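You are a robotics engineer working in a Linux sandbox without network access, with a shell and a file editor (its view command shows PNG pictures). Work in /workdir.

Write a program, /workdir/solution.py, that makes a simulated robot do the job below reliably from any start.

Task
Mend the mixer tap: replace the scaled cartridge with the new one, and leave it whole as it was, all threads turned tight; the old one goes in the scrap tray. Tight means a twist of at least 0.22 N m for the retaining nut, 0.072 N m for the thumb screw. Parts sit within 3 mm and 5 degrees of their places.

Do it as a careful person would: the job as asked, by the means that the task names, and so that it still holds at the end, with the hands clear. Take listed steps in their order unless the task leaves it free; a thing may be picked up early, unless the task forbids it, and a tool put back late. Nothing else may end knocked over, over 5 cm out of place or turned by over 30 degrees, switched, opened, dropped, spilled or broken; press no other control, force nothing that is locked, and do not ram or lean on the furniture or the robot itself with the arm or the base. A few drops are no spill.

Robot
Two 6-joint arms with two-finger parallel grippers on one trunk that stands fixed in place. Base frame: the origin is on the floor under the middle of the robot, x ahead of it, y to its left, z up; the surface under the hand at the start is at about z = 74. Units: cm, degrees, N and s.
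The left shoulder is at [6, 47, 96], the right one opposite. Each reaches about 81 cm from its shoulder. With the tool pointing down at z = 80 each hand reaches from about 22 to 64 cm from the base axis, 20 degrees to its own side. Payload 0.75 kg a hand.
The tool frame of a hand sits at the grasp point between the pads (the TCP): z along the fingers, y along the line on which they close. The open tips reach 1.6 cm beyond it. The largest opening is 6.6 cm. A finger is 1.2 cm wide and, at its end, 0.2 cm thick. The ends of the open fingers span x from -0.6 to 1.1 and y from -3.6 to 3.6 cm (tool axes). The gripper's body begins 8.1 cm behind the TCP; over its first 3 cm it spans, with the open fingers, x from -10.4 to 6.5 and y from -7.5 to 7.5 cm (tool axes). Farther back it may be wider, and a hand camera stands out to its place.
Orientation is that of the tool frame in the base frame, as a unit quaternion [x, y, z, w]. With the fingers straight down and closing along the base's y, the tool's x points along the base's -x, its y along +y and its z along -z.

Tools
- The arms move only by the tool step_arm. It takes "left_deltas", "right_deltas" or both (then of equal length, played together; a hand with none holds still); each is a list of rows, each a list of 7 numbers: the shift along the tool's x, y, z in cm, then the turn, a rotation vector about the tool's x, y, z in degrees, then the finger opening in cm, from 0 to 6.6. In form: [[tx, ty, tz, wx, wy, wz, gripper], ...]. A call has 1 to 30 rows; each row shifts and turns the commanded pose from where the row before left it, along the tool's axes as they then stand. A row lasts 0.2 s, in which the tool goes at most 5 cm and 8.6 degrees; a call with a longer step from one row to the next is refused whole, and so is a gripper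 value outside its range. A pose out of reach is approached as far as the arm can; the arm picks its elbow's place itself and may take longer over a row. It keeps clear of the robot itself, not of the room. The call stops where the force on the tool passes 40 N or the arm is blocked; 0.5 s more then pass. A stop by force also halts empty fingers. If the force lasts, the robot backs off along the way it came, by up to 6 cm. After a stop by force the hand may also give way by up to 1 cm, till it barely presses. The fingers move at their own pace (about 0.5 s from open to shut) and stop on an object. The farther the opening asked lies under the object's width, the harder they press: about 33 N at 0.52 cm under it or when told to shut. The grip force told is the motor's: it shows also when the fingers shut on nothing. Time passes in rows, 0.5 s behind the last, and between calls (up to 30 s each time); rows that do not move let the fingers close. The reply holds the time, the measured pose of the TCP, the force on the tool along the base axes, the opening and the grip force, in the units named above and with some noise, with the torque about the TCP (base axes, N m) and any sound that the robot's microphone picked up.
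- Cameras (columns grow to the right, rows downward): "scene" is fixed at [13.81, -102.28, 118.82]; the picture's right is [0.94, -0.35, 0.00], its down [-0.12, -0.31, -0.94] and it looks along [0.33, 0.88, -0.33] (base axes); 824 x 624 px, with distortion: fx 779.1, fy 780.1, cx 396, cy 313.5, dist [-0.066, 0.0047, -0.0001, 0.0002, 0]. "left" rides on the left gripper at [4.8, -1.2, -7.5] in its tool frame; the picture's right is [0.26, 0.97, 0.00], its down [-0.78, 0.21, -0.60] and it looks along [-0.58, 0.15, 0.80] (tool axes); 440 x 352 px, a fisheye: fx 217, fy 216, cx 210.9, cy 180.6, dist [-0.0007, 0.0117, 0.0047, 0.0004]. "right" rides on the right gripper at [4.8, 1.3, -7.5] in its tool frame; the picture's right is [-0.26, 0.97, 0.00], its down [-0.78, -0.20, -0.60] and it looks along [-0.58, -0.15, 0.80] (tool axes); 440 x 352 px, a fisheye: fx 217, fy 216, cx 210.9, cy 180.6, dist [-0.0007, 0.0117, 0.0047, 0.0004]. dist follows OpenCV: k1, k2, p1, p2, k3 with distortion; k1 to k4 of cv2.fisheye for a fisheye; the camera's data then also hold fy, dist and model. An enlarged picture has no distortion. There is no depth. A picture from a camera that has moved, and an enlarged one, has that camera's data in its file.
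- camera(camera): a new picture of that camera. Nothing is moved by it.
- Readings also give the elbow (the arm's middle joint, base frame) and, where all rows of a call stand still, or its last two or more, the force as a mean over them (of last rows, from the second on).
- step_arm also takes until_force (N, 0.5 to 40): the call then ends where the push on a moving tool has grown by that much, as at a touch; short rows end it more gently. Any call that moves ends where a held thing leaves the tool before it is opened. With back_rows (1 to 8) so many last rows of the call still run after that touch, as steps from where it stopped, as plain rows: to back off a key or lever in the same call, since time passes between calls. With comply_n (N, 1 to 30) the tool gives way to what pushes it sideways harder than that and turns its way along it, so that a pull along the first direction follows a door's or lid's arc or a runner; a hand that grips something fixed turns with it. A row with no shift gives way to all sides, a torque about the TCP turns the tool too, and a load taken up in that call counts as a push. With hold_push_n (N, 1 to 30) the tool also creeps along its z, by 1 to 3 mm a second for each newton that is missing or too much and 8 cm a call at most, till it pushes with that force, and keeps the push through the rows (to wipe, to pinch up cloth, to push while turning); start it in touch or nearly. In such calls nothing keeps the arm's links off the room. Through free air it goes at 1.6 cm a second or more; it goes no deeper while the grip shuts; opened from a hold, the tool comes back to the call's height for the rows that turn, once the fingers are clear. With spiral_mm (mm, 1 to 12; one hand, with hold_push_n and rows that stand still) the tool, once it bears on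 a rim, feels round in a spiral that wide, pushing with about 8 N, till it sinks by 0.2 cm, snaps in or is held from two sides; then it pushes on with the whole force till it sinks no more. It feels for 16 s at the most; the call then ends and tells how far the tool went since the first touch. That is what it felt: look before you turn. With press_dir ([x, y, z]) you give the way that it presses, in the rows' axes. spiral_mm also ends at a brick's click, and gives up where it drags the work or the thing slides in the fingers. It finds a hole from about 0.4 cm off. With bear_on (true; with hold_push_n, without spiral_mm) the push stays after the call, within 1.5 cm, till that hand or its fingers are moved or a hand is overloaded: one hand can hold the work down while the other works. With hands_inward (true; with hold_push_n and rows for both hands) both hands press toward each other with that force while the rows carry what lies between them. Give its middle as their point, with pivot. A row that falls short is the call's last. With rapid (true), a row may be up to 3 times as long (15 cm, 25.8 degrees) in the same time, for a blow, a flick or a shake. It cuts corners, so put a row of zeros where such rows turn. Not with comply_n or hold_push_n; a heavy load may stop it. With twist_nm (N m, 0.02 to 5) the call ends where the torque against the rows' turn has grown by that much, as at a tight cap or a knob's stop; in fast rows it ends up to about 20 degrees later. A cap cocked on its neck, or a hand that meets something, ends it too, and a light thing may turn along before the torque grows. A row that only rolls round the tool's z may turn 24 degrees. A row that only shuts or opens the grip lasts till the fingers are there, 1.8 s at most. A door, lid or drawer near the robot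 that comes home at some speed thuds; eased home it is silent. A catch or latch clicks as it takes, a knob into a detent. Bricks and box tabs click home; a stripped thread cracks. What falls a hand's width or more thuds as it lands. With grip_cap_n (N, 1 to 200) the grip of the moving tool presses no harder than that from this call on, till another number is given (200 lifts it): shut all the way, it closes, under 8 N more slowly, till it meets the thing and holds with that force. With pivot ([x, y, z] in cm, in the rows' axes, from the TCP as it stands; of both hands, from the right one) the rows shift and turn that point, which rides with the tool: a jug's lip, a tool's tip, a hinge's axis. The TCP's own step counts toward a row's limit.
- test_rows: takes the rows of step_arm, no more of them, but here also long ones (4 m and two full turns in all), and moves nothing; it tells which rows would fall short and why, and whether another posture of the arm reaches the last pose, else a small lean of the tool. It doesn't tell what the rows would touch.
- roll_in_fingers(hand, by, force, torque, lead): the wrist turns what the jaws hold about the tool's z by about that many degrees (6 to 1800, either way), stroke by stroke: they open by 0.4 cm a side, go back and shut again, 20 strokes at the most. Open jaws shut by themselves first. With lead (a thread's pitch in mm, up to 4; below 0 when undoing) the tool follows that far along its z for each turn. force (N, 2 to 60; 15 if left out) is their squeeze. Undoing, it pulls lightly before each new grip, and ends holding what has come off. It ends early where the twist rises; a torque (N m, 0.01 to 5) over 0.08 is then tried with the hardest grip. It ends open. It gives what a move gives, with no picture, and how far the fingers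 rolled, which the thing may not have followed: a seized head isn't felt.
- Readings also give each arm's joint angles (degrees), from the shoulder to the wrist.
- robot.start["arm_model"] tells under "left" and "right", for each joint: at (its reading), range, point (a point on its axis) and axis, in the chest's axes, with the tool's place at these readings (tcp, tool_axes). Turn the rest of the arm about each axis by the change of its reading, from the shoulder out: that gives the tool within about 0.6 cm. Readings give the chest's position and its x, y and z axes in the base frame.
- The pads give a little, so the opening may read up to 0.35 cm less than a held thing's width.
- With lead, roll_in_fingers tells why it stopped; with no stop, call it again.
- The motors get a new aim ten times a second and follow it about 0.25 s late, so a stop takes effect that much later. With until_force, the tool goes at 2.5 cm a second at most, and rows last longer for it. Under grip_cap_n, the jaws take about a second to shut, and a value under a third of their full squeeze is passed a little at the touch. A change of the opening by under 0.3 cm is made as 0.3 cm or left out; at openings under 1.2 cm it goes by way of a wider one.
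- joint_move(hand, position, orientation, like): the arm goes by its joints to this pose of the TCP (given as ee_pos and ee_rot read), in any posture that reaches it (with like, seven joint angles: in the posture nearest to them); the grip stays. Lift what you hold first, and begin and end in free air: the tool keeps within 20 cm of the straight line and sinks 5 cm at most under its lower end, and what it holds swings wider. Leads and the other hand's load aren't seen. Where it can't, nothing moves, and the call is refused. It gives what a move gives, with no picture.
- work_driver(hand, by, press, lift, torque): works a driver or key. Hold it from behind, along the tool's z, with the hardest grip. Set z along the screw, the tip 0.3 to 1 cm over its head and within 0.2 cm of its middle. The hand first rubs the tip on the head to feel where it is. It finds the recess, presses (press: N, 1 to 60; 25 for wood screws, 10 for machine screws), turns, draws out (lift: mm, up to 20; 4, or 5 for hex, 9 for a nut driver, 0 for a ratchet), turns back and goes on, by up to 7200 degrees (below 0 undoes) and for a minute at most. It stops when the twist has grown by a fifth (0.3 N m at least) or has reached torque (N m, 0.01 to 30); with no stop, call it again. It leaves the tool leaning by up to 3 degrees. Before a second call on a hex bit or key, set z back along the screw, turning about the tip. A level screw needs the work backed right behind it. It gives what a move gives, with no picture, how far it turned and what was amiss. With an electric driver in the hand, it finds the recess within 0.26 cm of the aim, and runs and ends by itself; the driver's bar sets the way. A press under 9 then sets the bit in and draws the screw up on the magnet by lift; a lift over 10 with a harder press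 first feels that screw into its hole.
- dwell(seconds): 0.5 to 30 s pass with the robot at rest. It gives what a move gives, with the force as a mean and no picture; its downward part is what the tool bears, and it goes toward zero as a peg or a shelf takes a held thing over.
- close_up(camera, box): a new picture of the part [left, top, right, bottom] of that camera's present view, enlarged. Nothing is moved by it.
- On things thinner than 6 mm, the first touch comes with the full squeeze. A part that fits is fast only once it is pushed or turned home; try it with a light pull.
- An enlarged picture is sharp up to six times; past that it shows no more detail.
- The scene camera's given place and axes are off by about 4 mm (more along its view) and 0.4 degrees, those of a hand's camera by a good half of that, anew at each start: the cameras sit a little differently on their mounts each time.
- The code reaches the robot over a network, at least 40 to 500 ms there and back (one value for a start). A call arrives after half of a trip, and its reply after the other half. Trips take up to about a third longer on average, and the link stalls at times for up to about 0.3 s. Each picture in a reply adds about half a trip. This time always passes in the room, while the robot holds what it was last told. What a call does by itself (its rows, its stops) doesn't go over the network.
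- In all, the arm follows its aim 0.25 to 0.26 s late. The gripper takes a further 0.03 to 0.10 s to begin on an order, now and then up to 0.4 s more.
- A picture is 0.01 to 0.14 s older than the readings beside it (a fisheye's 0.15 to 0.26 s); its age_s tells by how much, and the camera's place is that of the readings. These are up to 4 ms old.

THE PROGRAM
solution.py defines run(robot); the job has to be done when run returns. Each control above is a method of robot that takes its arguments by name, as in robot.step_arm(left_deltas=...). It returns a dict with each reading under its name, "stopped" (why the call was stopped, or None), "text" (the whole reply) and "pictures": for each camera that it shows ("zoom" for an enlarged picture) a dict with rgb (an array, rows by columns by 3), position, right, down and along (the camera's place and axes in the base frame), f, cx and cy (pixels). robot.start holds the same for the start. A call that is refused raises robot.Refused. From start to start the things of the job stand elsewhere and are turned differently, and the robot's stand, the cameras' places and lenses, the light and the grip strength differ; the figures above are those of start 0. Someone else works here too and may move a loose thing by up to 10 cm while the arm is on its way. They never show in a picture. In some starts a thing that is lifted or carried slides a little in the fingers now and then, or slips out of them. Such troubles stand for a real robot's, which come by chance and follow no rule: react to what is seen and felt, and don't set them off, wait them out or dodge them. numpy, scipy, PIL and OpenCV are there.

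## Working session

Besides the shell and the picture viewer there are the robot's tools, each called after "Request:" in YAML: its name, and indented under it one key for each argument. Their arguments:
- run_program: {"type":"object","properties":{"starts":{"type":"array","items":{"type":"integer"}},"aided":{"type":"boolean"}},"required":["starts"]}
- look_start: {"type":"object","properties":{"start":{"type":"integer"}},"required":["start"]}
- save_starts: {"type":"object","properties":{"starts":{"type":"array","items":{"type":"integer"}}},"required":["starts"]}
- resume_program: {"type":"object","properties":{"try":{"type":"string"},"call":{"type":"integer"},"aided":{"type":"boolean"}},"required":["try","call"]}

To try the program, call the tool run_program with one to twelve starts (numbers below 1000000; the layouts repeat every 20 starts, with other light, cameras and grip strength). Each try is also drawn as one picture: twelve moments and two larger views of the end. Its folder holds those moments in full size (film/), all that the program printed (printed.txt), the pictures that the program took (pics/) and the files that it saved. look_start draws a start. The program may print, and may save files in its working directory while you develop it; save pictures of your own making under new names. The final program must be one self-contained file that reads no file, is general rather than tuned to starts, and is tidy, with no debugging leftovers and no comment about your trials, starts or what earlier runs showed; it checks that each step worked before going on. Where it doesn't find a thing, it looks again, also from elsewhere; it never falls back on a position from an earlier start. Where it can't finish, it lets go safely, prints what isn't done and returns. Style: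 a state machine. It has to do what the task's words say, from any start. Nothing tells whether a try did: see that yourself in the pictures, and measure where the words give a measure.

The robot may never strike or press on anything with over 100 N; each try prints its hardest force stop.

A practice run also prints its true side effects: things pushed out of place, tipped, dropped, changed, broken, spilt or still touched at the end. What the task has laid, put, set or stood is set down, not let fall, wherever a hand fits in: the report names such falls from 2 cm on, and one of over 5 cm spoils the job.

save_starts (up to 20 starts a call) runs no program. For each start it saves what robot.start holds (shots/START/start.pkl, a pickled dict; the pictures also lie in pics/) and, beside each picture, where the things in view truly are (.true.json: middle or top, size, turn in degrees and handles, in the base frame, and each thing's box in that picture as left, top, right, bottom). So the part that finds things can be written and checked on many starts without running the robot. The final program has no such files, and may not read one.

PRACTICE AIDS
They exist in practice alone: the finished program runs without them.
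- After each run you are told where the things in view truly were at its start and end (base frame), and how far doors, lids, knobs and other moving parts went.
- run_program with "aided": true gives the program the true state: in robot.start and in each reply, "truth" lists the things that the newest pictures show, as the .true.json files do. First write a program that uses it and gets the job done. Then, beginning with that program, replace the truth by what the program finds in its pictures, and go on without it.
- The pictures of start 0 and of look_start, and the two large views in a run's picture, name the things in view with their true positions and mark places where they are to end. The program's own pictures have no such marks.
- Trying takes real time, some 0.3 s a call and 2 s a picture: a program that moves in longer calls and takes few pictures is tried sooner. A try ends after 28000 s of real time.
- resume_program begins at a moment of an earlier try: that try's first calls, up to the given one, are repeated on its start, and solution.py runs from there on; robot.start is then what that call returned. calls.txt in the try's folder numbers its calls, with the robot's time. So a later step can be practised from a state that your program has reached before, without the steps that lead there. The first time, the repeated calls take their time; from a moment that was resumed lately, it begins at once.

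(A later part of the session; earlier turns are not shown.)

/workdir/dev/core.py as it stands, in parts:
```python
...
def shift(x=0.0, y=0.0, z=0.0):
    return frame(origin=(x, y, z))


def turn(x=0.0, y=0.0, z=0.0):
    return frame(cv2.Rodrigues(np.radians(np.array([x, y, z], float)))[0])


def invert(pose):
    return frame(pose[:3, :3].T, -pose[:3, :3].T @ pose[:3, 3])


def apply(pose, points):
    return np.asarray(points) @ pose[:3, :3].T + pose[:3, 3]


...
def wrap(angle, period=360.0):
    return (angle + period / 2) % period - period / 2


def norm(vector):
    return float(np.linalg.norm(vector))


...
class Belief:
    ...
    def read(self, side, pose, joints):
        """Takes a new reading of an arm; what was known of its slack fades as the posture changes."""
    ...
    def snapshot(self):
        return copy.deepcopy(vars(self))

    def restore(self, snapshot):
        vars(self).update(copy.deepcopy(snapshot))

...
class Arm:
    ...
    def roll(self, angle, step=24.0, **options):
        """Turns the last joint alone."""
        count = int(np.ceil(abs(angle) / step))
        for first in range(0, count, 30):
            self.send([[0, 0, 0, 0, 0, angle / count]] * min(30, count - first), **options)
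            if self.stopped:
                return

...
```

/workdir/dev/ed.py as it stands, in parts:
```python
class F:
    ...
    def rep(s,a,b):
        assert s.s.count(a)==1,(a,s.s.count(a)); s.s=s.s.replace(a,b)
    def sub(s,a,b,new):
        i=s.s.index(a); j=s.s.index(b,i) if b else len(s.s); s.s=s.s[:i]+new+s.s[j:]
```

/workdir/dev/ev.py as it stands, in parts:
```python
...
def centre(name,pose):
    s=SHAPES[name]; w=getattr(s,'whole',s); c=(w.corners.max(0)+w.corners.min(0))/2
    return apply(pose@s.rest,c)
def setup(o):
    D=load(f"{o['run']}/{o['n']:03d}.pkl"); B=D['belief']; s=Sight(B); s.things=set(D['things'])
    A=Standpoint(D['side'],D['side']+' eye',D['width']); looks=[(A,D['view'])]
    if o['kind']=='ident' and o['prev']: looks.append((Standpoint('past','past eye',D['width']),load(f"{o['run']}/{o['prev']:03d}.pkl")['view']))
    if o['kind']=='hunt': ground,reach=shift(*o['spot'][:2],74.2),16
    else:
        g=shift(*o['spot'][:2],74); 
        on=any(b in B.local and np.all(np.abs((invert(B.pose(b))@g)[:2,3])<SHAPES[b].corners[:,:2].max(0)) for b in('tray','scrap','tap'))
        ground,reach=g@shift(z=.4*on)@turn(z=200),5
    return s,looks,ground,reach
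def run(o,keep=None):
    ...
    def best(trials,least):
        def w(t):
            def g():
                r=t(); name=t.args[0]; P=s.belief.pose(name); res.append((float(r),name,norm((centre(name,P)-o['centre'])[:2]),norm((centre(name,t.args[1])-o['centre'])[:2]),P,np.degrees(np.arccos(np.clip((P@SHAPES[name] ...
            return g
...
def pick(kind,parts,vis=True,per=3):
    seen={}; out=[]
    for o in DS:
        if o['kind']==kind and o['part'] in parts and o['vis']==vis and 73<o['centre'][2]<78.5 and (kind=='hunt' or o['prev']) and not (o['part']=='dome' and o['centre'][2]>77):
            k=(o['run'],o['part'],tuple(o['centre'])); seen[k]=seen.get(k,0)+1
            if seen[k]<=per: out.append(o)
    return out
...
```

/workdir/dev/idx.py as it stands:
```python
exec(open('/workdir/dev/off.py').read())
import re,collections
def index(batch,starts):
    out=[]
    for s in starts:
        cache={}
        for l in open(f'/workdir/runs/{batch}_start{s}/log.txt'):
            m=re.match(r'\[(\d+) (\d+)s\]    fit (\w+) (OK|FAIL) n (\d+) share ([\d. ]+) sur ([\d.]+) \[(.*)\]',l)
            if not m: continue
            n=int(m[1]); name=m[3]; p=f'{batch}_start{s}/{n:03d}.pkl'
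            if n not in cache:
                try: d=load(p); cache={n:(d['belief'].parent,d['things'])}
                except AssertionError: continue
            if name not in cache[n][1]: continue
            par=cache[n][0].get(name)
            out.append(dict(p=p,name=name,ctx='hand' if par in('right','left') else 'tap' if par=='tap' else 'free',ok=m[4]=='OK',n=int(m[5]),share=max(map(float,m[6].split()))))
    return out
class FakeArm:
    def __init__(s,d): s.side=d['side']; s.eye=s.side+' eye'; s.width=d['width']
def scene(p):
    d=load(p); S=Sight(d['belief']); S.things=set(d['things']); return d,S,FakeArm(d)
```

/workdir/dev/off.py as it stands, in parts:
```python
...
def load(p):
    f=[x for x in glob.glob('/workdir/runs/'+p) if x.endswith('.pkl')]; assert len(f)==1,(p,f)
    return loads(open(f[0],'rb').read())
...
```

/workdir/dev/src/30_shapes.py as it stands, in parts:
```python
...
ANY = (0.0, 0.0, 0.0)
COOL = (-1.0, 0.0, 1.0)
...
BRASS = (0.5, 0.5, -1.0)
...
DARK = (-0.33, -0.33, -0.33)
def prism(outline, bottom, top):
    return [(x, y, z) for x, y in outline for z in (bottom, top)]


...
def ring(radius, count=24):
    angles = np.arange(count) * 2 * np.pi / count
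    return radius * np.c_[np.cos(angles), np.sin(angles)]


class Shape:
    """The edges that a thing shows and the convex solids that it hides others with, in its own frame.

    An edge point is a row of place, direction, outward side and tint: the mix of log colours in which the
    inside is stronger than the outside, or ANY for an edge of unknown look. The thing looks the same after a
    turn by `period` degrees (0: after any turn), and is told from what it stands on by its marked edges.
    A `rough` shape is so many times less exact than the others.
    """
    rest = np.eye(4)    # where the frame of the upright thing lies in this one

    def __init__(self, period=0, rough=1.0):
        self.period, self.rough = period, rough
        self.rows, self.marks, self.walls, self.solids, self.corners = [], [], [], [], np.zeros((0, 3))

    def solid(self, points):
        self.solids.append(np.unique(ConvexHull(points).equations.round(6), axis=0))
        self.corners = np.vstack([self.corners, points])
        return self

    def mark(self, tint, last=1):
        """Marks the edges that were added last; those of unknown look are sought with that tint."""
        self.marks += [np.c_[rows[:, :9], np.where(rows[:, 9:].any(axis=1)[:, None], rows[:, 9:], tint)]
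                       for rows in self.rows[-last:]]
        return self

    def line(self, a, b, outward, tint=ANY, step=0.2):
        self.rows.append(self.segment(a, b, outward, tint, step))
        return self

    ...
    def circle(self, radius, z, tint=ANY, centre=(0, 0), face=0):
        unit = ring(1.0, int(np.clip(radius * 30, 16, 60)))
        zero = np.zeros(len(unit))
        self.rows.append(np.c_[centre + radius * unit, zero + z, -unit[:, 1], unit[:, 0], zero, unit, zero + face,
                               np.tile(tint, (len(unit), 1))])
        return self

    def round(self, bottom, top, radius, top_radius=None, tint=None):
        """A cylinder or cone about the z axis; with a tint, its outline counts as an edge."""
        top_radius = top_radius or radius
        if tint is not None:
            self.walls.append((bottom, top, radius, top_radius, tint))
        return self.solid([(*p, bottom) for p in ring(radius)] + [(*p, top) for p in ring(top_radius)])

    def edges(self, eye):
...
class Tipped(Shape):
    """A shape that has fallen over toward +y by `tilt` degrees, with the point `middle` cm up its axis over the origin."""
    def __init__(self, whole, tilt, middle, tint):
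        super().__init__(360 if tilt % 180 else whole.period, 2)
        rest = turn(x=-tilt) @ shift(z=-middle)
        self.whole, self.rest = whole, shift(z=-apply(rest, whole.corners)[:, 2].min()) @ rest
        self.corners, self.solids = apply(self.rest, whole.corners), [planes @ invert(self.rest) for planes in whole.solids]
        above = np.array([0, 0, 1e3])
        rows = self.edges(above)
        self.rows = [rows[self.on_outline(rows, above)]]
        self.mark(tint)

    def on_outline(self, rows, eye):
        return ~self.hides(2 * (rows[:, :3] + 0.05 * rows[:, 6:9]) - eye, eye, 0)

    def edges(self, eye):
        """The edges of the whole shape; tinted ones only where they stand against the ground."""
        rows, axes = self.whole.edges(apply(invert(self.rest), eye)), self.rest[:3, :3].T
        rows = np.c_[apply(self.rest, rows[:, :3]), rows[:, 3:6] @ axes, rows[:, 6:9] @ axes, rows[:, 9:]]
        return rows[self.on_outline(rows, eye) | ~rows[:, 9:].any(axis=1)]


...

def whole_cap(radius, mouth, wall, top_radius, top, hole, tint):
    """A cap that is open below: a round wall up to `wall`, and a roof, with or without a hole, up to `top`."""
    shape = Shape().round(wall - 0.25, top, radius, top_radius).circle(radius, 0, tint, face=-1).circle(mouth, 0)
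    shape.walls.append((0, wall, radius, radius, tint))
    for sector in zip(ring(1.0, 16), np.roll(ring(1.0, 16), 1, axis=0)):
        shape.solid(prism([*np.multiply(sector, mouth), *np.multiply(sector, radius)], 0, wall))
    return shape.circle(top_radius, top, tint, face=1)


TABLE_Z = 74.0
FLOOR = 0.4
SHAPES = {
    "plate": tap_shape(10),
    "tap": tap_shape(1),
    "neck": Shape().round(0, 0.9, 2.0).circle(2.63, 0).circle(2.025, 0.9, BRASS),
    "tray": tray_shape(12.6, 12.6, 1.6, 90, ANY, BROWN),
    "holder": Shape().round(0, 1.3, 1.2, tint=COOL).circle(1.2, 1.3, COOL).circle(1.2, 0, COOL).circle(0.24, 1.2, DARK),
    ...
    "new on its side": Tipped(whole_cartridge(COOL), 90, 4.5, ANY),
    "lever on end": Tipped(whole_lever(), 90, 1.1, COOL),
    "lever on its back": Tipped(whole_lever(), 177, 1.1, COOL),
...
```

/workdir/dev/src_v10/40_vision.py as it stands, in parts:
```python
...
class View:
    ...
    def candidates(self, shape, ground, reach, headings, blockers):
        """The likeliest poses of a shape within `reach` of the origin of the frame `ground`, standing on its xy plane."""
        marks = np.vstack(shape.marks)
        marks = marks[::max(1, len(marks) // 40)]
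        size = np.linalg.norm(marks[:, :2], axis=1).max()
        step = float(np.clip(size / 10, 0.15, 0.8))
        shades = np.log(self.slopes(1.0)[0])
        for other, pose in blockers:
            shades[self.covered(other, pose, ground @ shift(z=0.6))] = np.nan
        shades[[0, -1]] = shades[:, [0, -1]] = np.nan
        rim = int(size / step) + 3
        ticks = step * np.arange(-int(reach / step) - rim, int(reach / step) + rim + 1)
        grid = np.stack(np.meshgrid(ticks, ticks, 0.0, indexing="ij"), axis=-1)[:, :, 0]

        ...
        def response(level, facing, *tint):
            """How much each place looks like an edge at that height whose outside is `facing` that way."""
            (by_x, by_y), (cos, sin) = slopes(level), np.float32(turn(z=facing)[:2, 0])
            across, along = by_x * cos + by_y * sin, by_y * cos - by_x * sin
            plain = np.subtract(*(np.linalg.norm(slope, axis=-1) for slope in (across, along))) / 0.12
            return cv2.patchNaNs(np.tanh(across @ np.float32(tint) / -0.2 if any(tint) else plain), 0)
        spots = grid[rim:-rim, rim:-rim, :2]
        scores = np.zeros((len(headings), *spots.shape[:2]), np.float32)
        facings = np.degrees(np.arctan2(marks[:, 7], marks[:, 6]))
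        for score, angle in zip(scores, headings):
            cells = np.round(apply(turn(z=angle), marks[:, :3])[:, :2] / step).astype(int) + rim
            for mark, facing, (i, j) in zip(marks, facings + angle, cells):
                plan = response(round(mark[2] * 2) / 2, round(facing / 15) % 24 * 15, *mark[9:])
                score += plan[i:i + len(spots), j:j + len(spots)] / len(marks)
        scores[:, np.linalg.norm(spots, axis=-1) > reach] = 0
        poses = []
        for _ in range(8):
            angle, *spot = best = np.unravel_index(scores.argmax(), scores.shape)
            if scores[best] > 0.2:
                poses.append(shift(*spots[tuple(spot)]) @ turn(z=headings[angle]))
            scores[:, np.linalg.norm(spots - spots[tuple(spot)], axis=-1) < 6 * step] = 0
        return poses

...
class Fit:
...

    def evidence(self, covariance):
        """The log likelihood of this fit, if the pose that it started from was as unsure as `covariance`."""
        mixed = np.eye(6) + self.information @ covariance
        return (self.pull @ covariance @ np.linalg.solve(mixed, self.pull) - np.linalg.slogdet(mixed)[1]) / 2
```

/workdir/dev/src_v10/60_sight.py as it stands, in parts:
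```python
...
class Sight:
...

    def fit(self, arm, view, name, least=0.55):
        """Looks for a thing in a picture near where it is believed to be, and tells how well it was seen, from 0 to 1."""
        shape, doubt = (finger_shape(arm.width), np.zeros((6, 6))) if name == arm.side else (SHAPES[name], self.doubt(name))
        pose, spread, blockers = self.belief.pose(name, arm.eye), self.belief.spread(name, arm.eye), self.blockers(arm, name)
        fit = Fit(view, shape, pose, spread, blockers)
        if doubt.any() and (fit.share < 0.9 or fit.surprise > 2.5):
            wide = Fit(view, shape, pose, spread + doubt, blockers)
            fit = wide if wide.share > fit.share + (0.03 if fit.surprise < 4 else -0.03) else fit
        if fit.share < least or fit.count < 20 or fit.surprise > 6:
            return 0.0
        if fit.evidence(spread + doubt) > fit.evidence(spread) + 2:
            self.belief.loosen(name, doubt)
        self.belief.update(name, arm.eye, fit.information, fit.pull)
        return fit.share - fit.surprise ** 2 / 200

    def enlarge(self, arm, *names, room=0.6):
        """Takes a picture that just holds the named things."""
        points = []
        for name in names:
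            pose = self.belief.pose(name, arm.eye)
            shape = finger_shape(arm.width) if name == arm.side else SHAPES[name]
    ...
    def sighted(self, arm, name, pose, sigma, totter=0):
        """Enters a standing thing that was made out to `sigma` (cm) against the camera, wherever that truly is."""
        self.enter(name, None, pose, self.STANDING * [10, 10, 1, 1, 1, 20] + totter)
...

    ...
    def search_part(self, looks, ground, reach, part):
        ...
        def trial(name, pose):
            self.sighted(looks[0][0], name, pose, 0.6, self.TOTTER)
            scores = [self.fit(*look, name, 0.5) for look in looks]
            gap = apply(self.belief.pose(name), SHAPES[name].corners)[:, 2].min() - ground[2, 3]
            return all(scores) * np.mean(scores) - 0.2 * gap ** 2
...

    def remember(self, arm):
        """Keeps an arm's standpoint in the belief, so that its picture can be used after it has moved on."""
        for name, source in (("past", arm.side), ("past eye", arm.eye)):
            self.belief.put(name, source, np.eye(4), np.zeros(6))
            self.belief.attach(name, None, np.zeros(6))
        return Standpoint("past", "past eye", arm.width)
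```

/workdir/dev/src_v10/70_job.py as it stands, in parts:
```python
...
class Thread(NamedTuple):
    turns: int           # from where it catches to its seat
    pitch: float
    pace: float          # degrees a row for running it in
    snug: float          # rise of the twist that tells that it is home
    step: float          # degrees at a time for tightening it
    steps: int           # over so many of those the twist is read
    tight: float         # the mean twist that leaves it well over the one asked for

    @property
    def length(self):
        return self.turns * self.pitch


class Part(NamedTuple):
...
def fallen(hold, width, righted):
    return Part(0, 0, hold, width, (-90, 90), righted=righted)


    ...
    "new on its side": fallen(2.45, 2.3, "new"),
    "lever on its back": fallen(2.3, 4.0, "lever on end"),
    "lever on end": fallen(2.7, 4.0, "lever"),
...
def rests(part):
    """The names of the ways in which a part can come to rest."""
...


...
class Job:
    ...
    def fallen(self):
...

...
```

View /tmp/m.jpg

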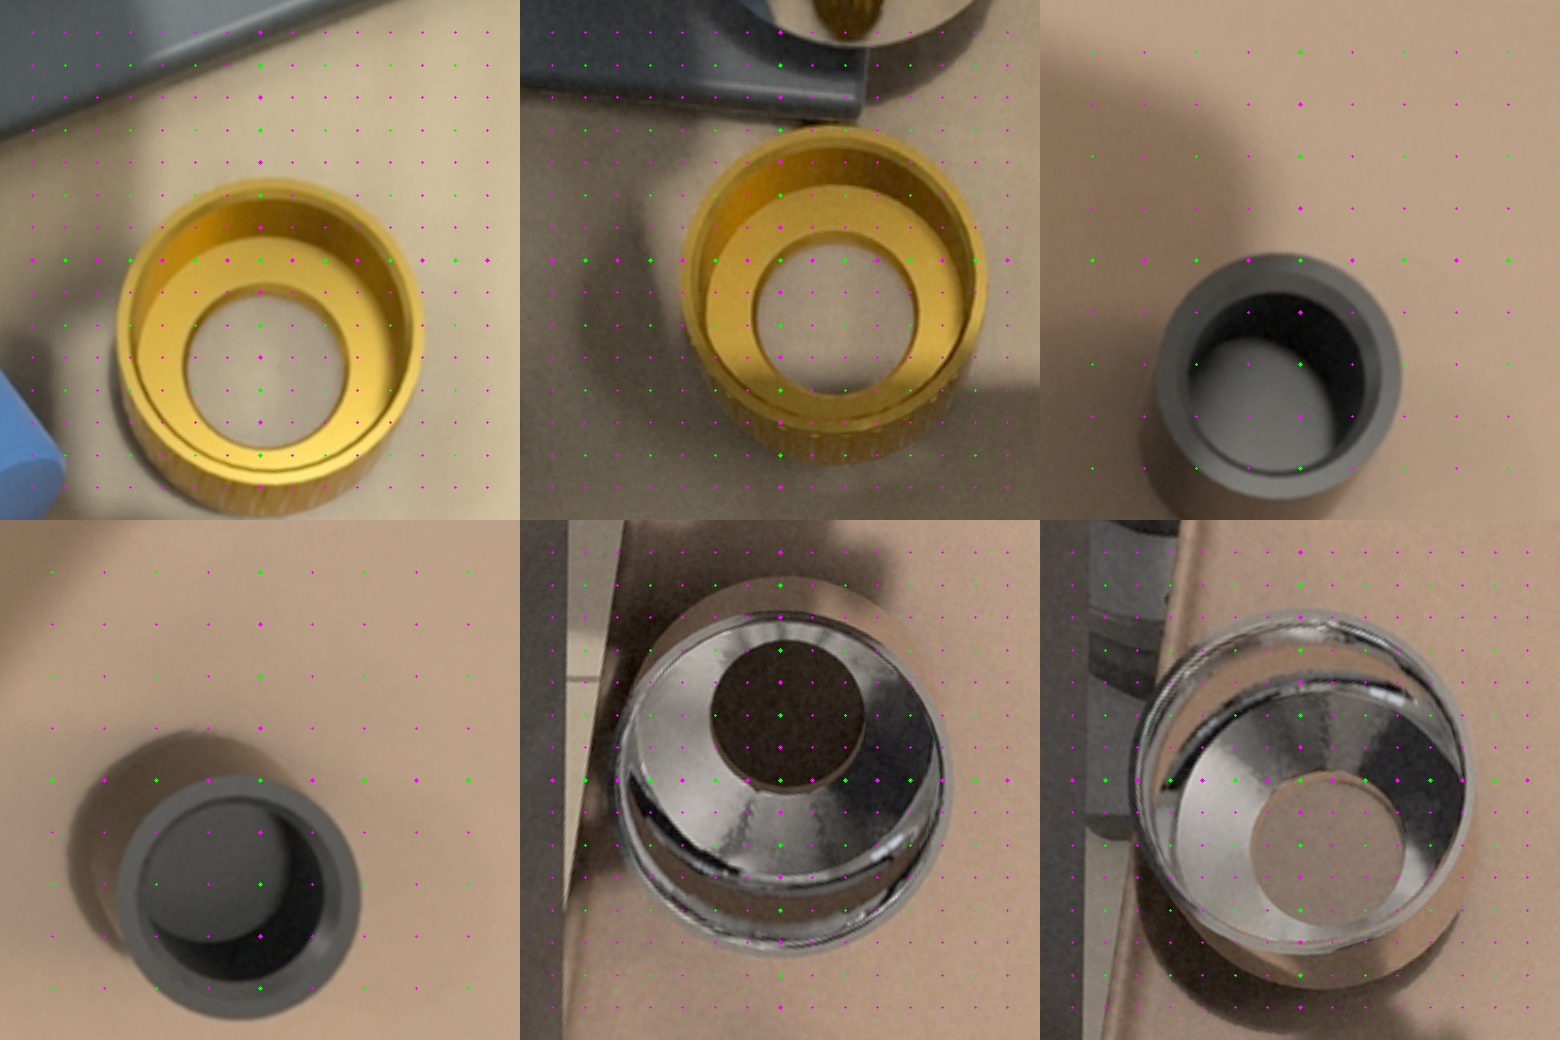

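```bash
cd /workdir/dev; python3 - <<'E'
from ed import F
with F('src/30_shapes.py') as f:
    f.sub('def whole_cap(', 'TABLE_Z = 74.0', '''def skirt(mouth, radius, height, tint):
    """The wall of a cap that is open below."""
    shape = Shape().circle(radius, 0, face=-1).circle(mouth, 0.12).circle(radius, height, face=1)
    shape.walls.append((0, height, radius, radius, tint))
    for sector in zip(ring(1.0, 16), np.roll(ring(1.0, 16), 1, axis=0)):
        shape.solid(prism([*np.multiply(sector, mouth + 0.07), *np.multiply(sector, radius)], 0, height))
    return shape


WHOLE_NUT = skirt(2.03, 2.33, 1.55, BRASS).round(1.3, 1.55, 2.2).circle(1.27, 1.3).circle(1.27, 1.55)
WHOLE_DOME = skirt(2.45, 2.63, 1.65, ANY).round(2.55, 2.65, 2.13).circle(1.32, 2.6).circle(2.13, 2.52, face=1)
WHOLE_COVER = skirt(0.86, 1.18, 1.28, ANY).round(1.05, 1.38, 1.0).circle(0.84, 1.05)

''')
    f.rep('''    "lever on end": Tipped''','''    "nut on edge": Tipped(WHOLE_NUT, 90, 0.8, BRASS),
    "nut on its head": Tipped(WHOLE_NUT, 180, 0, BRASS),
    "dome on edge": Tipped(WHOLE_DOME, 90, 0.9, COOL),
    "dome on its head": Tipped(WHOLE_DOME, 180, 0, COOL),
    "cover on edge": Tipped(WHOLE_COVER, 90, 0.75, COOL),
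    "cover on its head": Tipped(WHOLE_COVER, 180, 0, COOL),
    "lever on end": Tipped''')
with F('src/70_job.py') as f:
    f.rep('''    "lever on its back": fallen(''','''    "nut on its head": fallen(1.8, 4.6, "nut on edge"),
    "nut on edge": fallen(3.35, 4.6, "nut"),
    "dome on its head": fallen(2.8, 5.16, "dome on edge"),
    "dome on edge": fallen(3.65, 5.16, "dome"),
    "cover on its head": fallen(1.75, 2.3, "cover on edge"),
    "cover on edge": fallen(2.2, 2.3, "cover"),
    "lever on its back": fallen(''')
with F('src/60_sight.py') as f:
    f.rep('''    def fit(self, arm, view, name, least=0.55):
        """Looks for a thing in a picture near where it is believed to be, and tells how well it was seen, from 0 to 1."""
''','''    def measure(self, arm, view, name, least):
        """Looks for a thing in a picture near where it is believed to be, and gives the fit if it was good enough to use."""
''')
    f.rep('''fit.surprise > 6:
            return 0.0
''','''fit.surprise > 6:
            return None
''')
    f.rep('''        return fit.share - fit.surprise ** 2 / 200
''','''        return fit

    def fit(self, arm, view, name, least=0.55):
        """Measures a thing, and tells how well it was seen, from 0 to 1."""
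        fit = self.measure(arm, view, name, least)
        return fit.score if fit else 0.0
''')
with F('src/40_vision.py') as f:
    f.rep('''    def evidence(self, covariance):''','''    @property
    def score(self):
        return self.share - self.surprise ** 2 / 200

    def evidence(self, covariance):''')
E
sed -n '/^def skirt/,/^TABLE_Z/p' src/30_shapes.py; cat ed.py; cd /workdir; python3 dev/build.py; cd dev
cat > hy.py <<'E'
# collects every hypothesis of search_part with its fits: hy.py out kind parts vis per
exec(open('ev.py').read().split("if __name__")[0])
import pickle
def hyps(o):
    s,looks,ground,reach=setup(o); out=[]; before=s.belief.snapshot(),set(s.things)
    for name in rests(o['part']):
        if name=='screw': continue
        for pose in s.candidates(*looks[0],name,ground,reach):
            s.sighted(looks[0][0],name,pose,0.6,s.TOTTER); fits=[]
            for look in looks:
                f=s.measure(*look,name,0.45); fits.append(f and (f.share,f.count,f.surprise))
                if not f: break
            P=s.belief.pose(name)
            if all(fits): out.append(dict(name=name,fits=fits,P=P,gap=apply(P,SHAPES[name].corners)[:,2].min()-ground[2,3],lean=np.degrees(np.arccos(min(1,P[2,2]))),d=norm((centre(name,P)-o['centre'])[:2]),tilt=np.degrees(np.arccos(np.clip((P@SHAPES[name].rest)[2,2],-1,1)))))
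            s.belief.restore(before[0]); s.things=set(before[1])
    return out
if __name__=='__main__':
    R=[]
    for o in pick(sys.argv[2],sys.argv[3].split(','),*(eval(a) for a in sys.argv[4:])):
        R.append((o,hyps(o))); pickle.dump(R,open(sys.argv[1],'wb'))
E
(time python3 hy.py /tmp/h_id1.pk ident nut,cover,dome True 3) 2>&1 | tail -4 & (time python3 hy.py /tmp/h_id2.pk ident lever,screw,old,new True 2) 2>&1 | tail -4; wait
```

```text
def skirt(mouth, radius, height, tint):
    """The wall of a cap that is open below."""
    shape = Shape().circle(radius, 0, face=-1).circle(mouth, 0.12).circle(radius, height, face=1)
    shape.walls.append((0, height, radius, radius, tint))
    for sector in zip(ring(1.0, 16), np.roll(ring(1.0, 16), 1, axis=0)):
        shape.solid(prism([*np.multiply(sector, mouth + 0.07), *np.multiply(sector, radius)], 0, height))
    return shape


WHOLE_NUT = skirt(2.03, 2.33, 1.55, BRASS).round(1.3, 1.55, 2.2).circle(1.27, 1.3).circle(1.27, 1.55)
WHOLE_DOME = skirt(2.45, 2.63, 1.65, ANY).round(2.55, 2.65, 2.13).circle(1.32, 2.6).circle(2.13, 2.52, face=1)
WHOLE_COVER = skirt(0.86, 1.18, 1.28, ANY).round(1.05, 1.38, 1.0).circle(0.84, 1.05)

TABLE_Z = 74.0
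class F:
    def __init__(s,p): s.p='/workdir/dev/'+p; s.s=open(s.p).read()
    def __enter__(s): return s
    def __exit__(s,t,*a):
        if t is None: open(s.p,'w').write(s.s)
    def rep(s,a,b):
        assert s.s.count(a)==1,(a,s.s.count(a)); s.s=s.s.replace(a,b)
    def sub(s,a,b,new):
        i=s.s.index(a); j=s.s.index(b,i) if b else len(s.s); s.s=s.s[:i]+new+s.s[j:]

real	4m56.845s
user	4m12.353s
sys	0m33.607s

real	6m52.155s
user	6m11.465s
sys	0m49.403s
```

```bash
cd /workdir/dev; cat > hs.py <<'E'
import pickle,sys,numpy as np
for p in sys.argv[1:]:
  for o,H in pickle.load(open(p,'rb')):
    best={}
    for h in H:
        h['s']=np.mean([f[0]-f[2]**2/200 for f in h['fits']]); h['good']=h['d']<2.2 and abs(h['tilt']-o['tilt'])<20
        k=(h['name'],h['good'])
        if k not in best or h['s']>best[k]['s']: best[k]=h
    print(f"{o['run'][9:]}/{o['n']} {o['part']} t{o['tilt']}:",' | '.join(f"{'*' if h['good'] else ''}{h['name'][len(o['part']):].strip().split(' ')[-1] or 'up'} {h['s']:.2f} n{np.mean([f[1] for f in h['fits']]):.0f} g{h['gap']:.1f} l{h['lean']:.0f} d{h['d']:.1f}" for h in sorted(best.values(),key=lambda h:-h['s'])[:4]))
E
python3 hs.py /tmp/h_id1.pk /tmp/h_id2.pk
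```

```text
61/305 dome t0: *up 0.69 n156 g-0.1 l2 d0.6
62/673 nut t180: *head 0.78 n208 g0.0 l1 d0.9 | up 0.61 n98 g-1.1 l11 d1.1
63/511 nut t180: *head 0.77 n208 g-0.0 l1 d0.6 | up 0.65 n98 g-1.1 l14 d1.0
63/513 nut t180: *head 0.88 n208 g0.0 l1 d0.5 | up 0.62 n98 g-1.3 l17 d0.5
63/515 nut t180: *head 0.82 n208 g-0.0 l1 d0.5 | up 0.61 n98 g-1.0 l12 d0.7
66/405 nut t180: head 0.79 n208 g-0.0 l1 d2.4 | up 0.61 n98 g-1.2 l12 d1.8
66/407 nut t180: head 0.85 n208 g0.0 l0 d2.3 | up 0.60 n98 g-1.2 l11 d1.9
66/409 nut t180: head 0.85 n207 g-0.1 l0 d2.3 | up 0.58 n98 g-1.8 l19 d2.1
69/137 cover t180: *head 0.81 n108 g0.0 l0 d1.1 | up 0.77 n70 g0.2 l1 d1.1
69/323 nut t180: *head 0.79 n193 g0.0 l1 d1.1 | up 0.60 n94 g-0.3 l11 d0.8
71/51 cover t0: *up 0.83 n69 g-0.2 l1 d0.4 | head 0.61 n108 g-0.3 l2 d0.4
71/459 cover t0: *up 0.85 n70 g0.1 l2 d0.6 | head 0.61 n108 g-0.1 l2 d0.6
71/524 dome t180: *head 0.64 n203 g-0.4 l2 d0.2 | up 0.45 n150 g-0.0 l6 d0.4 | edge 0.43 n184 g-2.0 l13 d1.6
71/527 dome t180: *head 0.57 n208 g-0.2 l1 d0.1
71/529 dome t180: 
72/51 cover t90: *edge 0.69 n85 g-0.0 l2 d0.3
72/53 cover t90: 
72/55 cover t90: up 0.56 n70 g-0.2 l7 d0.0 | edge 0.51 n67 g0.1 l9 d4.2
72/502 nut t17: 
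72/504 nut t17: 
74/64 cover t0: *up 0.69 n70 g-0.1 l7 d0.1
74/475 dome t0: *up 0.77 n156 g-0.2 l2 d0.3
74/545 nut t0: *up 0.95 n94 g0.4 l0 d0.3 | head 0.43 n194 g0.4 l0 d0.3
75/208 dome t27: *up 0.66 n128 g-0.4 l25 d0.8
75/259 nut t14: *up 0.91 n89 g0.0 l13 d0.7
76/51 cover t0: *up 0.85 n68 g0.2 l1 d1.2 | head 0.53 n102 g0.1 l2 d1.1
77/352 nut t167: *head 0.68 n208 g0.0 l14 d0.6 | up 0.57 n98 g-0.4 l15 d0.6
61/116 screw t56: *aslant 0.71 n53 g0.3 l5 d0.6 | tip 0.46 n38 g-0.3 l6 d0.4
61/118 screw t56: *aslant 0.72 n48 g0.2 l5 d0.6 | tip 0.60 n38 g-0.1 l5 d0.3 | head 0.43 n38 g-0.6 l12 d0.9
62/153 screw t180: tip 0.81 n38 g-0.8 l2 d0.9 | *head 0.61 n54 g0.0 l7 d0.9
62/188 screw t90: *side 0.63 n58 g-0.0 l3 d0.8
62/381 screw t0: *tip 0.79 n38 g0.1 l2 d0.5 | head 0.60 n53 g0.9 l3 d0.6
62/443 lever t0: *up 0.85 n134 g-0.0 l1 d0.7 | back 0.59 n178 g-0.3 l17 d0.8
62/716 old t0: *up 0.87 n224 g0.2 l1 d0.4
63/127 screw t180: tip 0.87 n38 g-0.8 l3 d0.8 | *head 0.60 n54 g-0.0 l5 d0.7
63/165 screw t90: *side 0.71 n60 g0.1 l5 d0.7 | *aslant 0.57 n57 g0.4 l15 d0.8 | aslant 0.44 n48 g-0.2 l10 d0.4
63/245 lever t0: 
63/264 lever t0: 
63/572 old t90: 
63/574 old t90: side 0.53 n152 g-0.1 l4 d2.5
66/147 lever t0: *up 0.78 n134 g0.1 l2 d2.0 | back 0.65 n164 g-0.5 l14 d1.0 | end 0.55 n130 g-0.1 l11 d2.7
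66/483 old t90: side 0.58 n144 g-0.1 l1 d4.2
66/485 old t90: *side 0.62 n138 g-0.1 l2 d0.1
69/47 new t90: *side 0.64 n152 g-0.2 l2 d0.8
69/242 lever t0: *up 0.82 n134 g-0.1 l3 d1.1 | back 0.57 n162 g-1.5 l9 d1.1
71/122 screw t90: *side 0.57 n60 g0.1 l4 d0.3 | aslant 0.48 n53 g0.4 l15 d0.7
71/490 lever t23: *up 0.85 n133 g-0.5 l18 d0.2 | back 0.56 n178 g-0.4 l12 d0.7
71/733 old t90: *side 0.65 n144 g0.1 l4 d0.7
72/134 screw t90: *side 0.57 n58 g-0.1 l4 d0.2 | aslant 0.43 n46 g0.2 l8 d1.0
72/136 screw t90: *side 0.56 n62 g0.1 l0 d0.2 | aslant 0.55 n62 g0.2 l12 d0.7
72/175 screw t90: *side 0.68 n58 g-0.0 l3 d0.1 | aslant 0.66 n46 g-0.1 l20 d0.2 | tip 0.47 n38 g-0.1 l12 d0.9
72/340 screw t0: *tip 0.79 n37 g0.0 l2 d0.2 | head 0.54 n54 g0.9 l4 d0.2
72/415 lever t16: *up 0.84 n134 g0.2 l13 d0.6 | end 0.49 n121 g-1.1 l16 d1.0
72/589 old t90: *side 0.70 n150 g-0.1 l3 d0.4 | side 0.53 n155 g0.0 l2 d4.4
72/591 old t90: *side 0.67 n148 g-0.1 l1 d1.3
73/53 new t90: *side 0.67 n146 g-0.3 l2 d0.3
73/99 new t0: *up 0.61 n310 g-0.1 l0 d0.3
73/201 screw t180: tip 0.77 n37 g-0.9 l3 d0.3 | *head 0.62 n54 g-0.1 l3 d0.4
73/269 lever t0: *up 0.83 n134 g-0.2 l6 d0.2 | back 0.51 n173 g0.1 l12 d0.5
73/569 old t0: *up 0.61 n290 g0.1 l1 d1.7
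74/139 screw t180: tip 0.76 n38 g-0.8 l4 d0.4
74/416 lever t0: 
74/577 old t0: *up 0.74 n312 g-0.1 l1 d1.3
75/48 new t0: *up 0.70 n312 g0.0 l0 d0.5
75/177 lever t0: *up 0.75 n134 g-0.1 l4 d0.5 | back 0.58 n170 g-0.8 l7 d0.8
75/335 old t90: *side 0.67 n146 g-0.1 l1 d0.8
76/120 screw t90: *side 0.63 n58 g-0.0 l6 d1.2
76/189 lever t0: back 0.54 n152 g-1.1 l2 d1.0
77/52 new t90: *side 0.79 n148 g-0.1 l1 d1.5
77/101 new t0: *up 0.92 n316 g-0.1 l0 d0.7
77/198 screw t90: *side 0.64 n58 g0.1 l5 d0.7
77/265 lever t0: *up 0.79 n134 g-0.4 l1 d0.8 | back 0.59 n173 g-0.6 l10 d0.8
77/388 old t90: *side 0.70 n146 g0.2 l3 d0.3
```

```bash
cd /workdir/dev; cat vis.py; python3 vis.py 63/245 63/264 74/416 76/189 72/502 72/504 72/53 72/55 63/572 2>&1 | tail -12
```

```text
import sys
args=sys.argv[1:]; sys.argv=sys.argv[:1]
exec(open('ev.py').read())
ims=[]
for a in args:
    o=next(o for o in DS if f"{o['run'][9:]}/{o['n']}"==a); s,looks,ground,reach=setup(o); A,v=looks[0]
    im=np.ascontiguousarray(v.rgb[:,:,::-1]); E=invert(s.belief.pose(A.eye))
    for name in rests(o['part']):
        if name=='screw' or abs(np.degrees(np.arccos(SHAPES[name].rest[2,2]))-o['tilt'])>40: continue
        for P,c in zip(s.candidates(A,v,name,ground,reach),[(0,255,0),(0,255,255),(0,128,255),(0,0,255)]):
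            for u in v.project(apply(E@P,np.vstack(SHAPES[name].marks)[:,:3])): cv2.circle(im,tuple(int(x) for x in u),1,c,-1)
    cv2.putText(im,a,(5,22),0,.7,(255,255,0),2); ims.append(im)
grid(ims,4,'/tmp/m.jpg')
```

View /tmp/m.jpg

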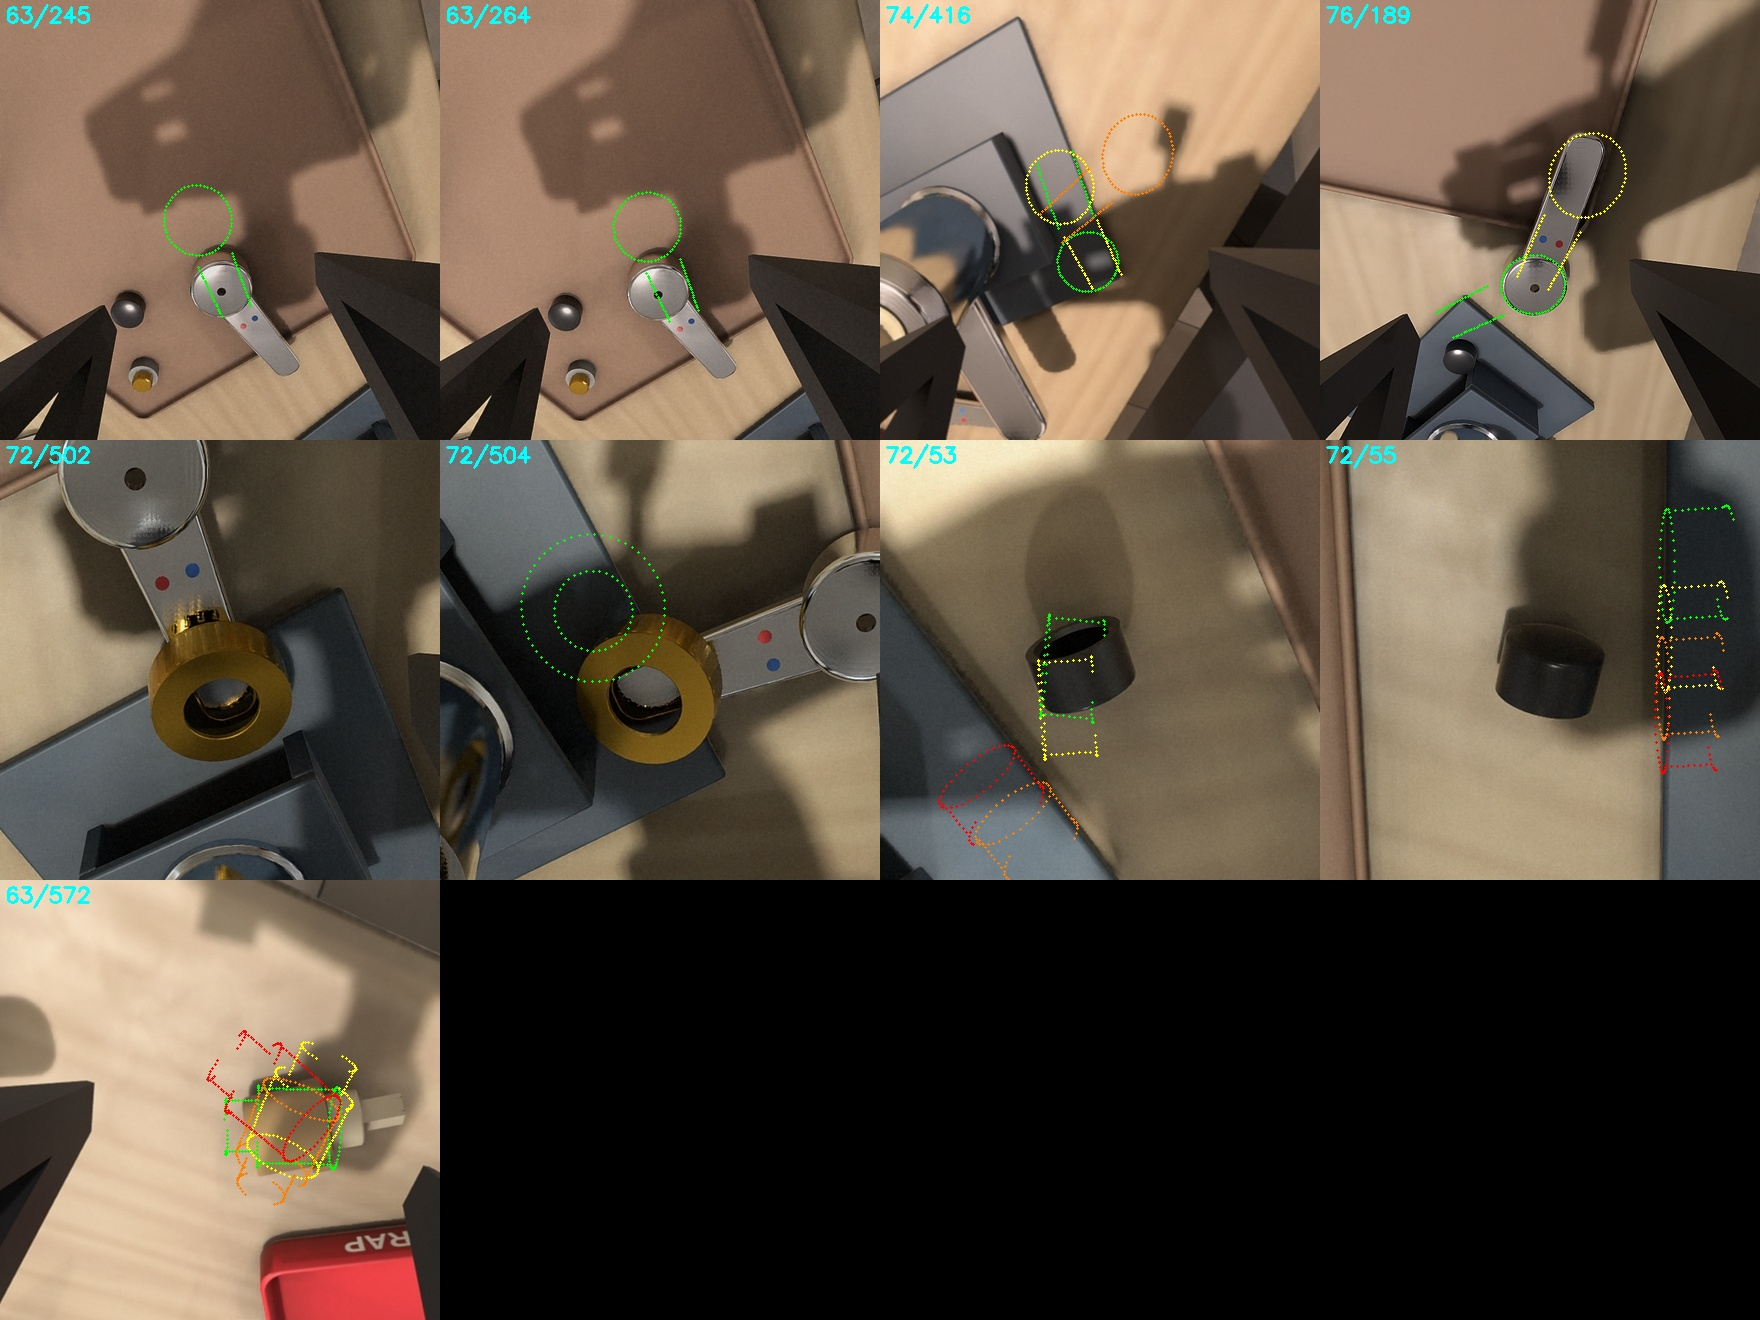

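```bash
cd /workdir/dev; python3 - <<'E'
from ed import F
with F('src/30_shapes.py') as f:
    f.rep('''        self.rows, self.marks, self.walls, self.solids, self.corners = [], [], [], [], np.zeros((0, 3))
''','''        self.rows, self.marked, self.walls, self.solids, self.corners = [], [], [], [], np.zeros((0, 3))
''')
    f.sub('''    def mark(self, tint, last=1):''','''    def line(self''','''    def mark(self, tint, last=1):
        """Marks the edges that were added last."""
        self.marked += [tinted(rows, tint) for rows in self.rows[-last:]]
        return self

    def marks(self, eye):
        return np.vstack(self.marked)

''')
    f.rep('''class Shape:
''','''def tinted(rows, tint):
    """Edge points, with that tint for those of unknown look."""
    return np.c_[rows[:, :9], np.where(rows[:, 9:].any(axis=1)[:, None], rows[:, 9:], tint)]


class Shape:
''')
    f.sub('''        self.whole, self.rest = whole, shift''','''    def on_outline''','''        self.whole, self.tint, self.rest = whole, tint, shift(z=-apply(rest, whole.corners)[:, 2].min()) @ rest
        self.corners, self.solids = apply(self.rest, whole.corners), [planes @ invert(self.rest) for planes in whole.solids]

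    def marks(self, eye):
        rows = self.edges(eye)
        return tinted(rows[self.on_outline(rows, eye)], self.tint)

''')
    f.rep('''Tipped(WHOLE_COVER, 90, 0.75, COOL)''','''Tipped(WHOLE_COVER, 90, 0.75, DARK)''')
with F('src/40_vision.py') as f:
    f.rep('''        marks = np.vstack(shape.marks)
        marks = marks[::max(1, len(marks) // 40)]
        size = np.linalg.norm(marks[:, :2], axis=1).max()
''','''        size = np.linalg.norm(shape.corners[:, :2], axis=1).max()
''')
    f.rep('''        facings = np.degrees(np.arctan2(marks[:, 7], marks[:, 6]))
        for score, angle in zip(scores, headings):
            cells = np.round(apply(turn(z=angle), marks[:, :3])[:, :2] / step).astype(int) + rim
            for mark, facing, (i, j) in zip(marks, facings + angle, cells):
''','''        for score, angle in zip(scores, headings):
            marks = shape.marks(invert(ground @ turn(z=angle))[:3, 3])
            marks = marks[::max(1, len(marks) // 40)]
            cells = np.round(apply(turn(z=angle), marks[:, :3])[:, :2] / step).astype(int) + rim
            for mark, facing, (i, j) in zip(marks, np.degrees(np.arctan2(marks[:, 7], marks[:, 6])) + angle, cells):
''')
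    f.rep('''step = float(np.clip(size / 10, 0.15, 0.8))''','''step = float(np.clip(size / 12, 0.15, 0.8))''')
    f.rep('''            scores[:, np.linalg.norm(spots - spots[tuple(spot)], axis=-1) < 6 * step] = 0
''','''            turned = np.abs(wrap(headings - headings[angle], shape.period or 360))[:, None, None]
            scores[np.linalg.norm(spots - spots[tuple(spot)], axis=-1) + turned * size / 100 < 6 * step] = 0
''')
with F('src/60_sight.py') as f:
    f.sub('''            scores = [self.fit(*look, name, 0.5) for look in looks]''','''    def remember''','''            fits = [self.measure(*look, name, 0.5) for look in looks]
            gap = abs(apply(self.belief.pose(name), SHAPES[name].corners)[:, 2].min() - ground[2, 3])
            return all(fits) and sum((fit.score - 0.5 - 0.6 * max(0, gap - 0.35)) * np.sqrt(fit.count) for fit in fits)
        return self.best([partial(trial, name, pose) for name in rests(part) if name != "screw"
                          for pose in self.candidates(*looks[0], name, ground, reach)], 0)

''')
with F('ev.py') as f:
    f.rep("g=shift(*o['spot'][:2],74); ","g=shift(*(np.array(o['centre'][:2])+(.6,-.5)),74); ")
    f.rep("(float(r),name","(float(r),name")
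with F('vis.py') as f:
    f.rep("np.vstack(SHAPES[name].marks)[:,:3]","SHAPES[name].marks(invert(E@P)[:3,3])[:,:3]")
E
cd /workdir; python3 dev/build.py; cd dev;  python3 vis.py 63/245 63/264 76/189 72/53 72/55 63/572 63/574 66/483 2>&1 | tail -12
```

```text
(no output)
```

View /tmp/m.jpg

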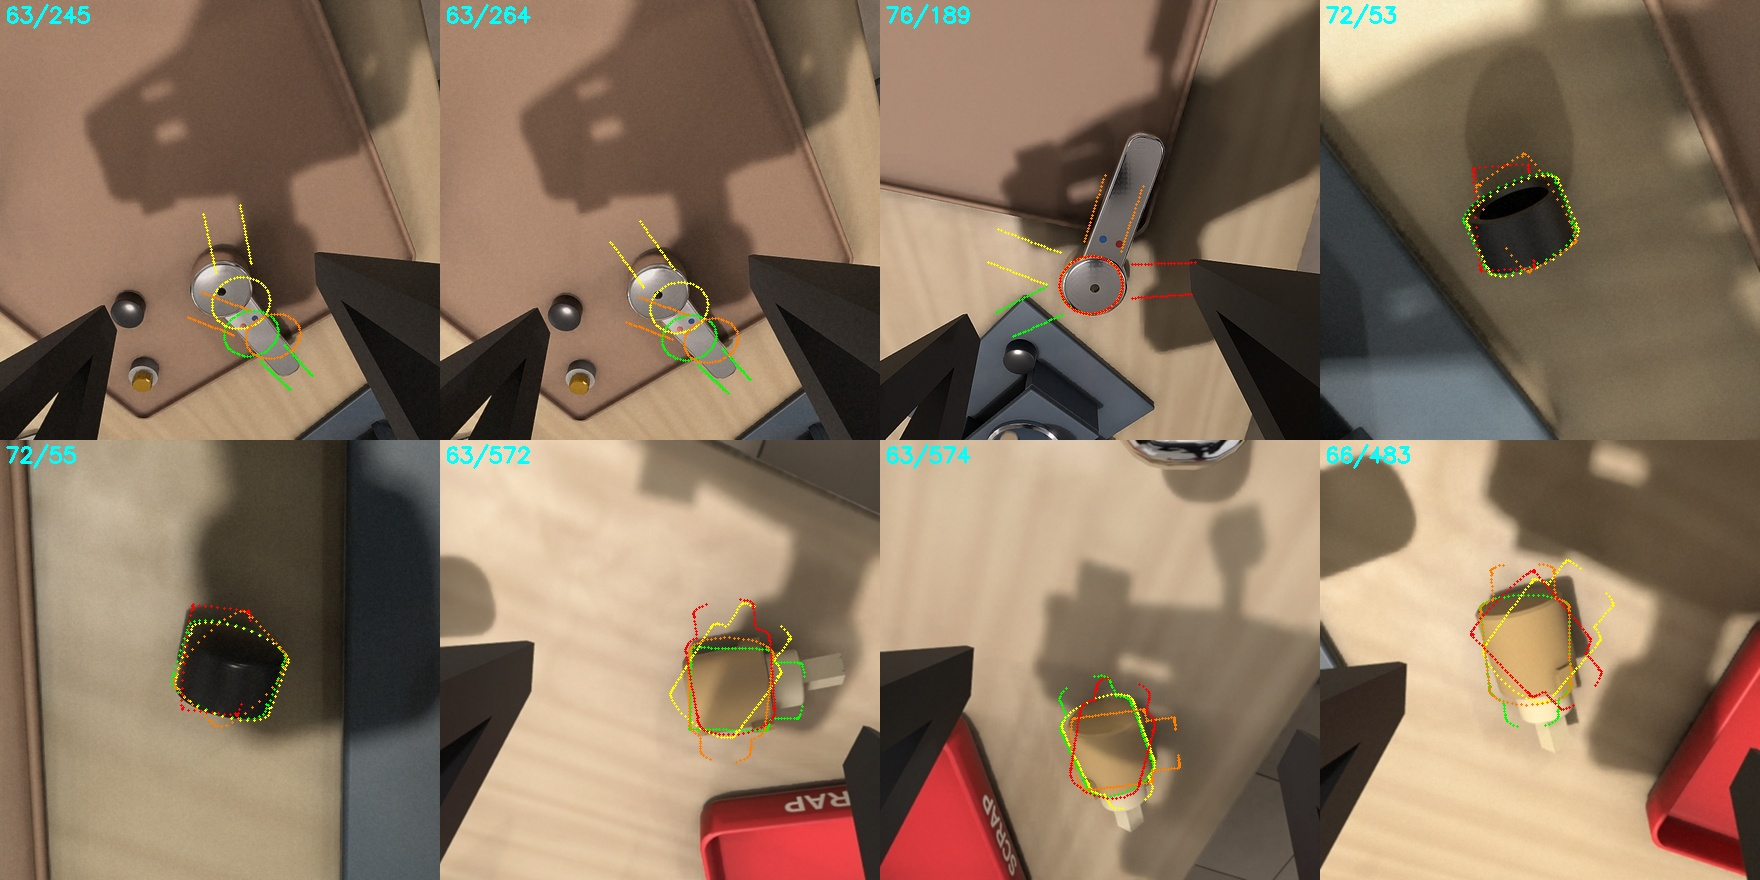

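```bash
cd /workdir/dev; cat reg_search.py; sed -i "s/ground,reach=g@shift(z=.4\*on)@turn(z=200),5/ground,reach=g@shift(z=.4*on)@turn(z=200),2.5+np.ptp(SHAPES[o['part']].corners,axis=0).max()\/2/" ev.py; cp core.py /tmp/core_ev.py; (nohup python3 ev.py ident nut,cover,dome,lever,screw,old,new True 2 > /tmp/ev_id.txt 2>&1 &) ; (nohup python3 ev.py hunt nut,cover,dome,lever,screw,old,new True 2 > /tmp/ev_hunt.txt 2>&1 &); sleep 5
```

```text
exec(open('/workdir/dev/idx.py').read())
import sys,time
NAMES = dict(old='scaled cartridge', new='new cartridge', nut='retaining nut', dome='dome shroud', lever='mixer lever', cover='screw cover',tray='brown parts tray',scrap='scrap tray')
t0=time.time()
if sys.argv[1]=='a':
  for s in range(20):
    st=pickle.load(open(f'/workdir/shots/{s}/start.pkl','rb'))
    class R: start=st
    c=Cell(R); S=c.sight; import json; T={t['name']:t for f in glob.glob(f'/workdir/shots/{s}/pics/*.true.json') for t in json.load(open(f))['things']}
    out=[]
    for name,arm,g,tn in (('plate',c.right,shift(40,-10,74),'screw cover'),('tray',c.right,shift(40,-42,74),'brown parts tray'),('scrap',c.left,shift(38,20,74),'scrap tray')):
        ok=S.search(arm,arm.lens,name,g,23)
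        out.append(f"{name} {'%.1f'%norm(c.pose(name)[:2,3]-T[tn]['centre'][:2]) if ok and tn in T else ok}")
    print(s,*out,'%.0f'%(time.time()-t0),flush=True)
else:
  for f in sorted(glob.glob('/workdir/runs/019_start*/*_holder.jpg')):
    p=f.split('runs/')[1][:-11]+'.pkl'; d,S,a=scene(p); b=S.belief
    if 'tray' not in S.things or b.pose('tray',a.eye)[2,3]<22: continue
    tr=b.pose('tray'); off=tr[:2,3]-d['truth'][NAMES['tray']]['centre'][:2]; out=[]
    names=[n for n in ('new','nut','dome','lever','cover') if NAMES[n] in d['truth'] and d['truth'][NAMES[n]]['centre'][2]<79]
    S.things-=set(names)
    for n in names:
        log=[]; f0=S.fit
        S.fit=lambda *x: (log.append(f0(*x,0.0)),log[-1])[1]
        ok=S.search(a,d['view'],n,tr@shift(z=FLOOR),17); del S.fit
        c=apply(b.pose(n),[0,-3.3*(n=='lever'),0])[:2]
        out.append(f"{n} {'%.1f'%norm(c-off-d['truth'][NAMES[n]]['centre'][:2]) if ok else 'NO'} {np.round(log,2)}")
    print(p,*out,flush=True)
```

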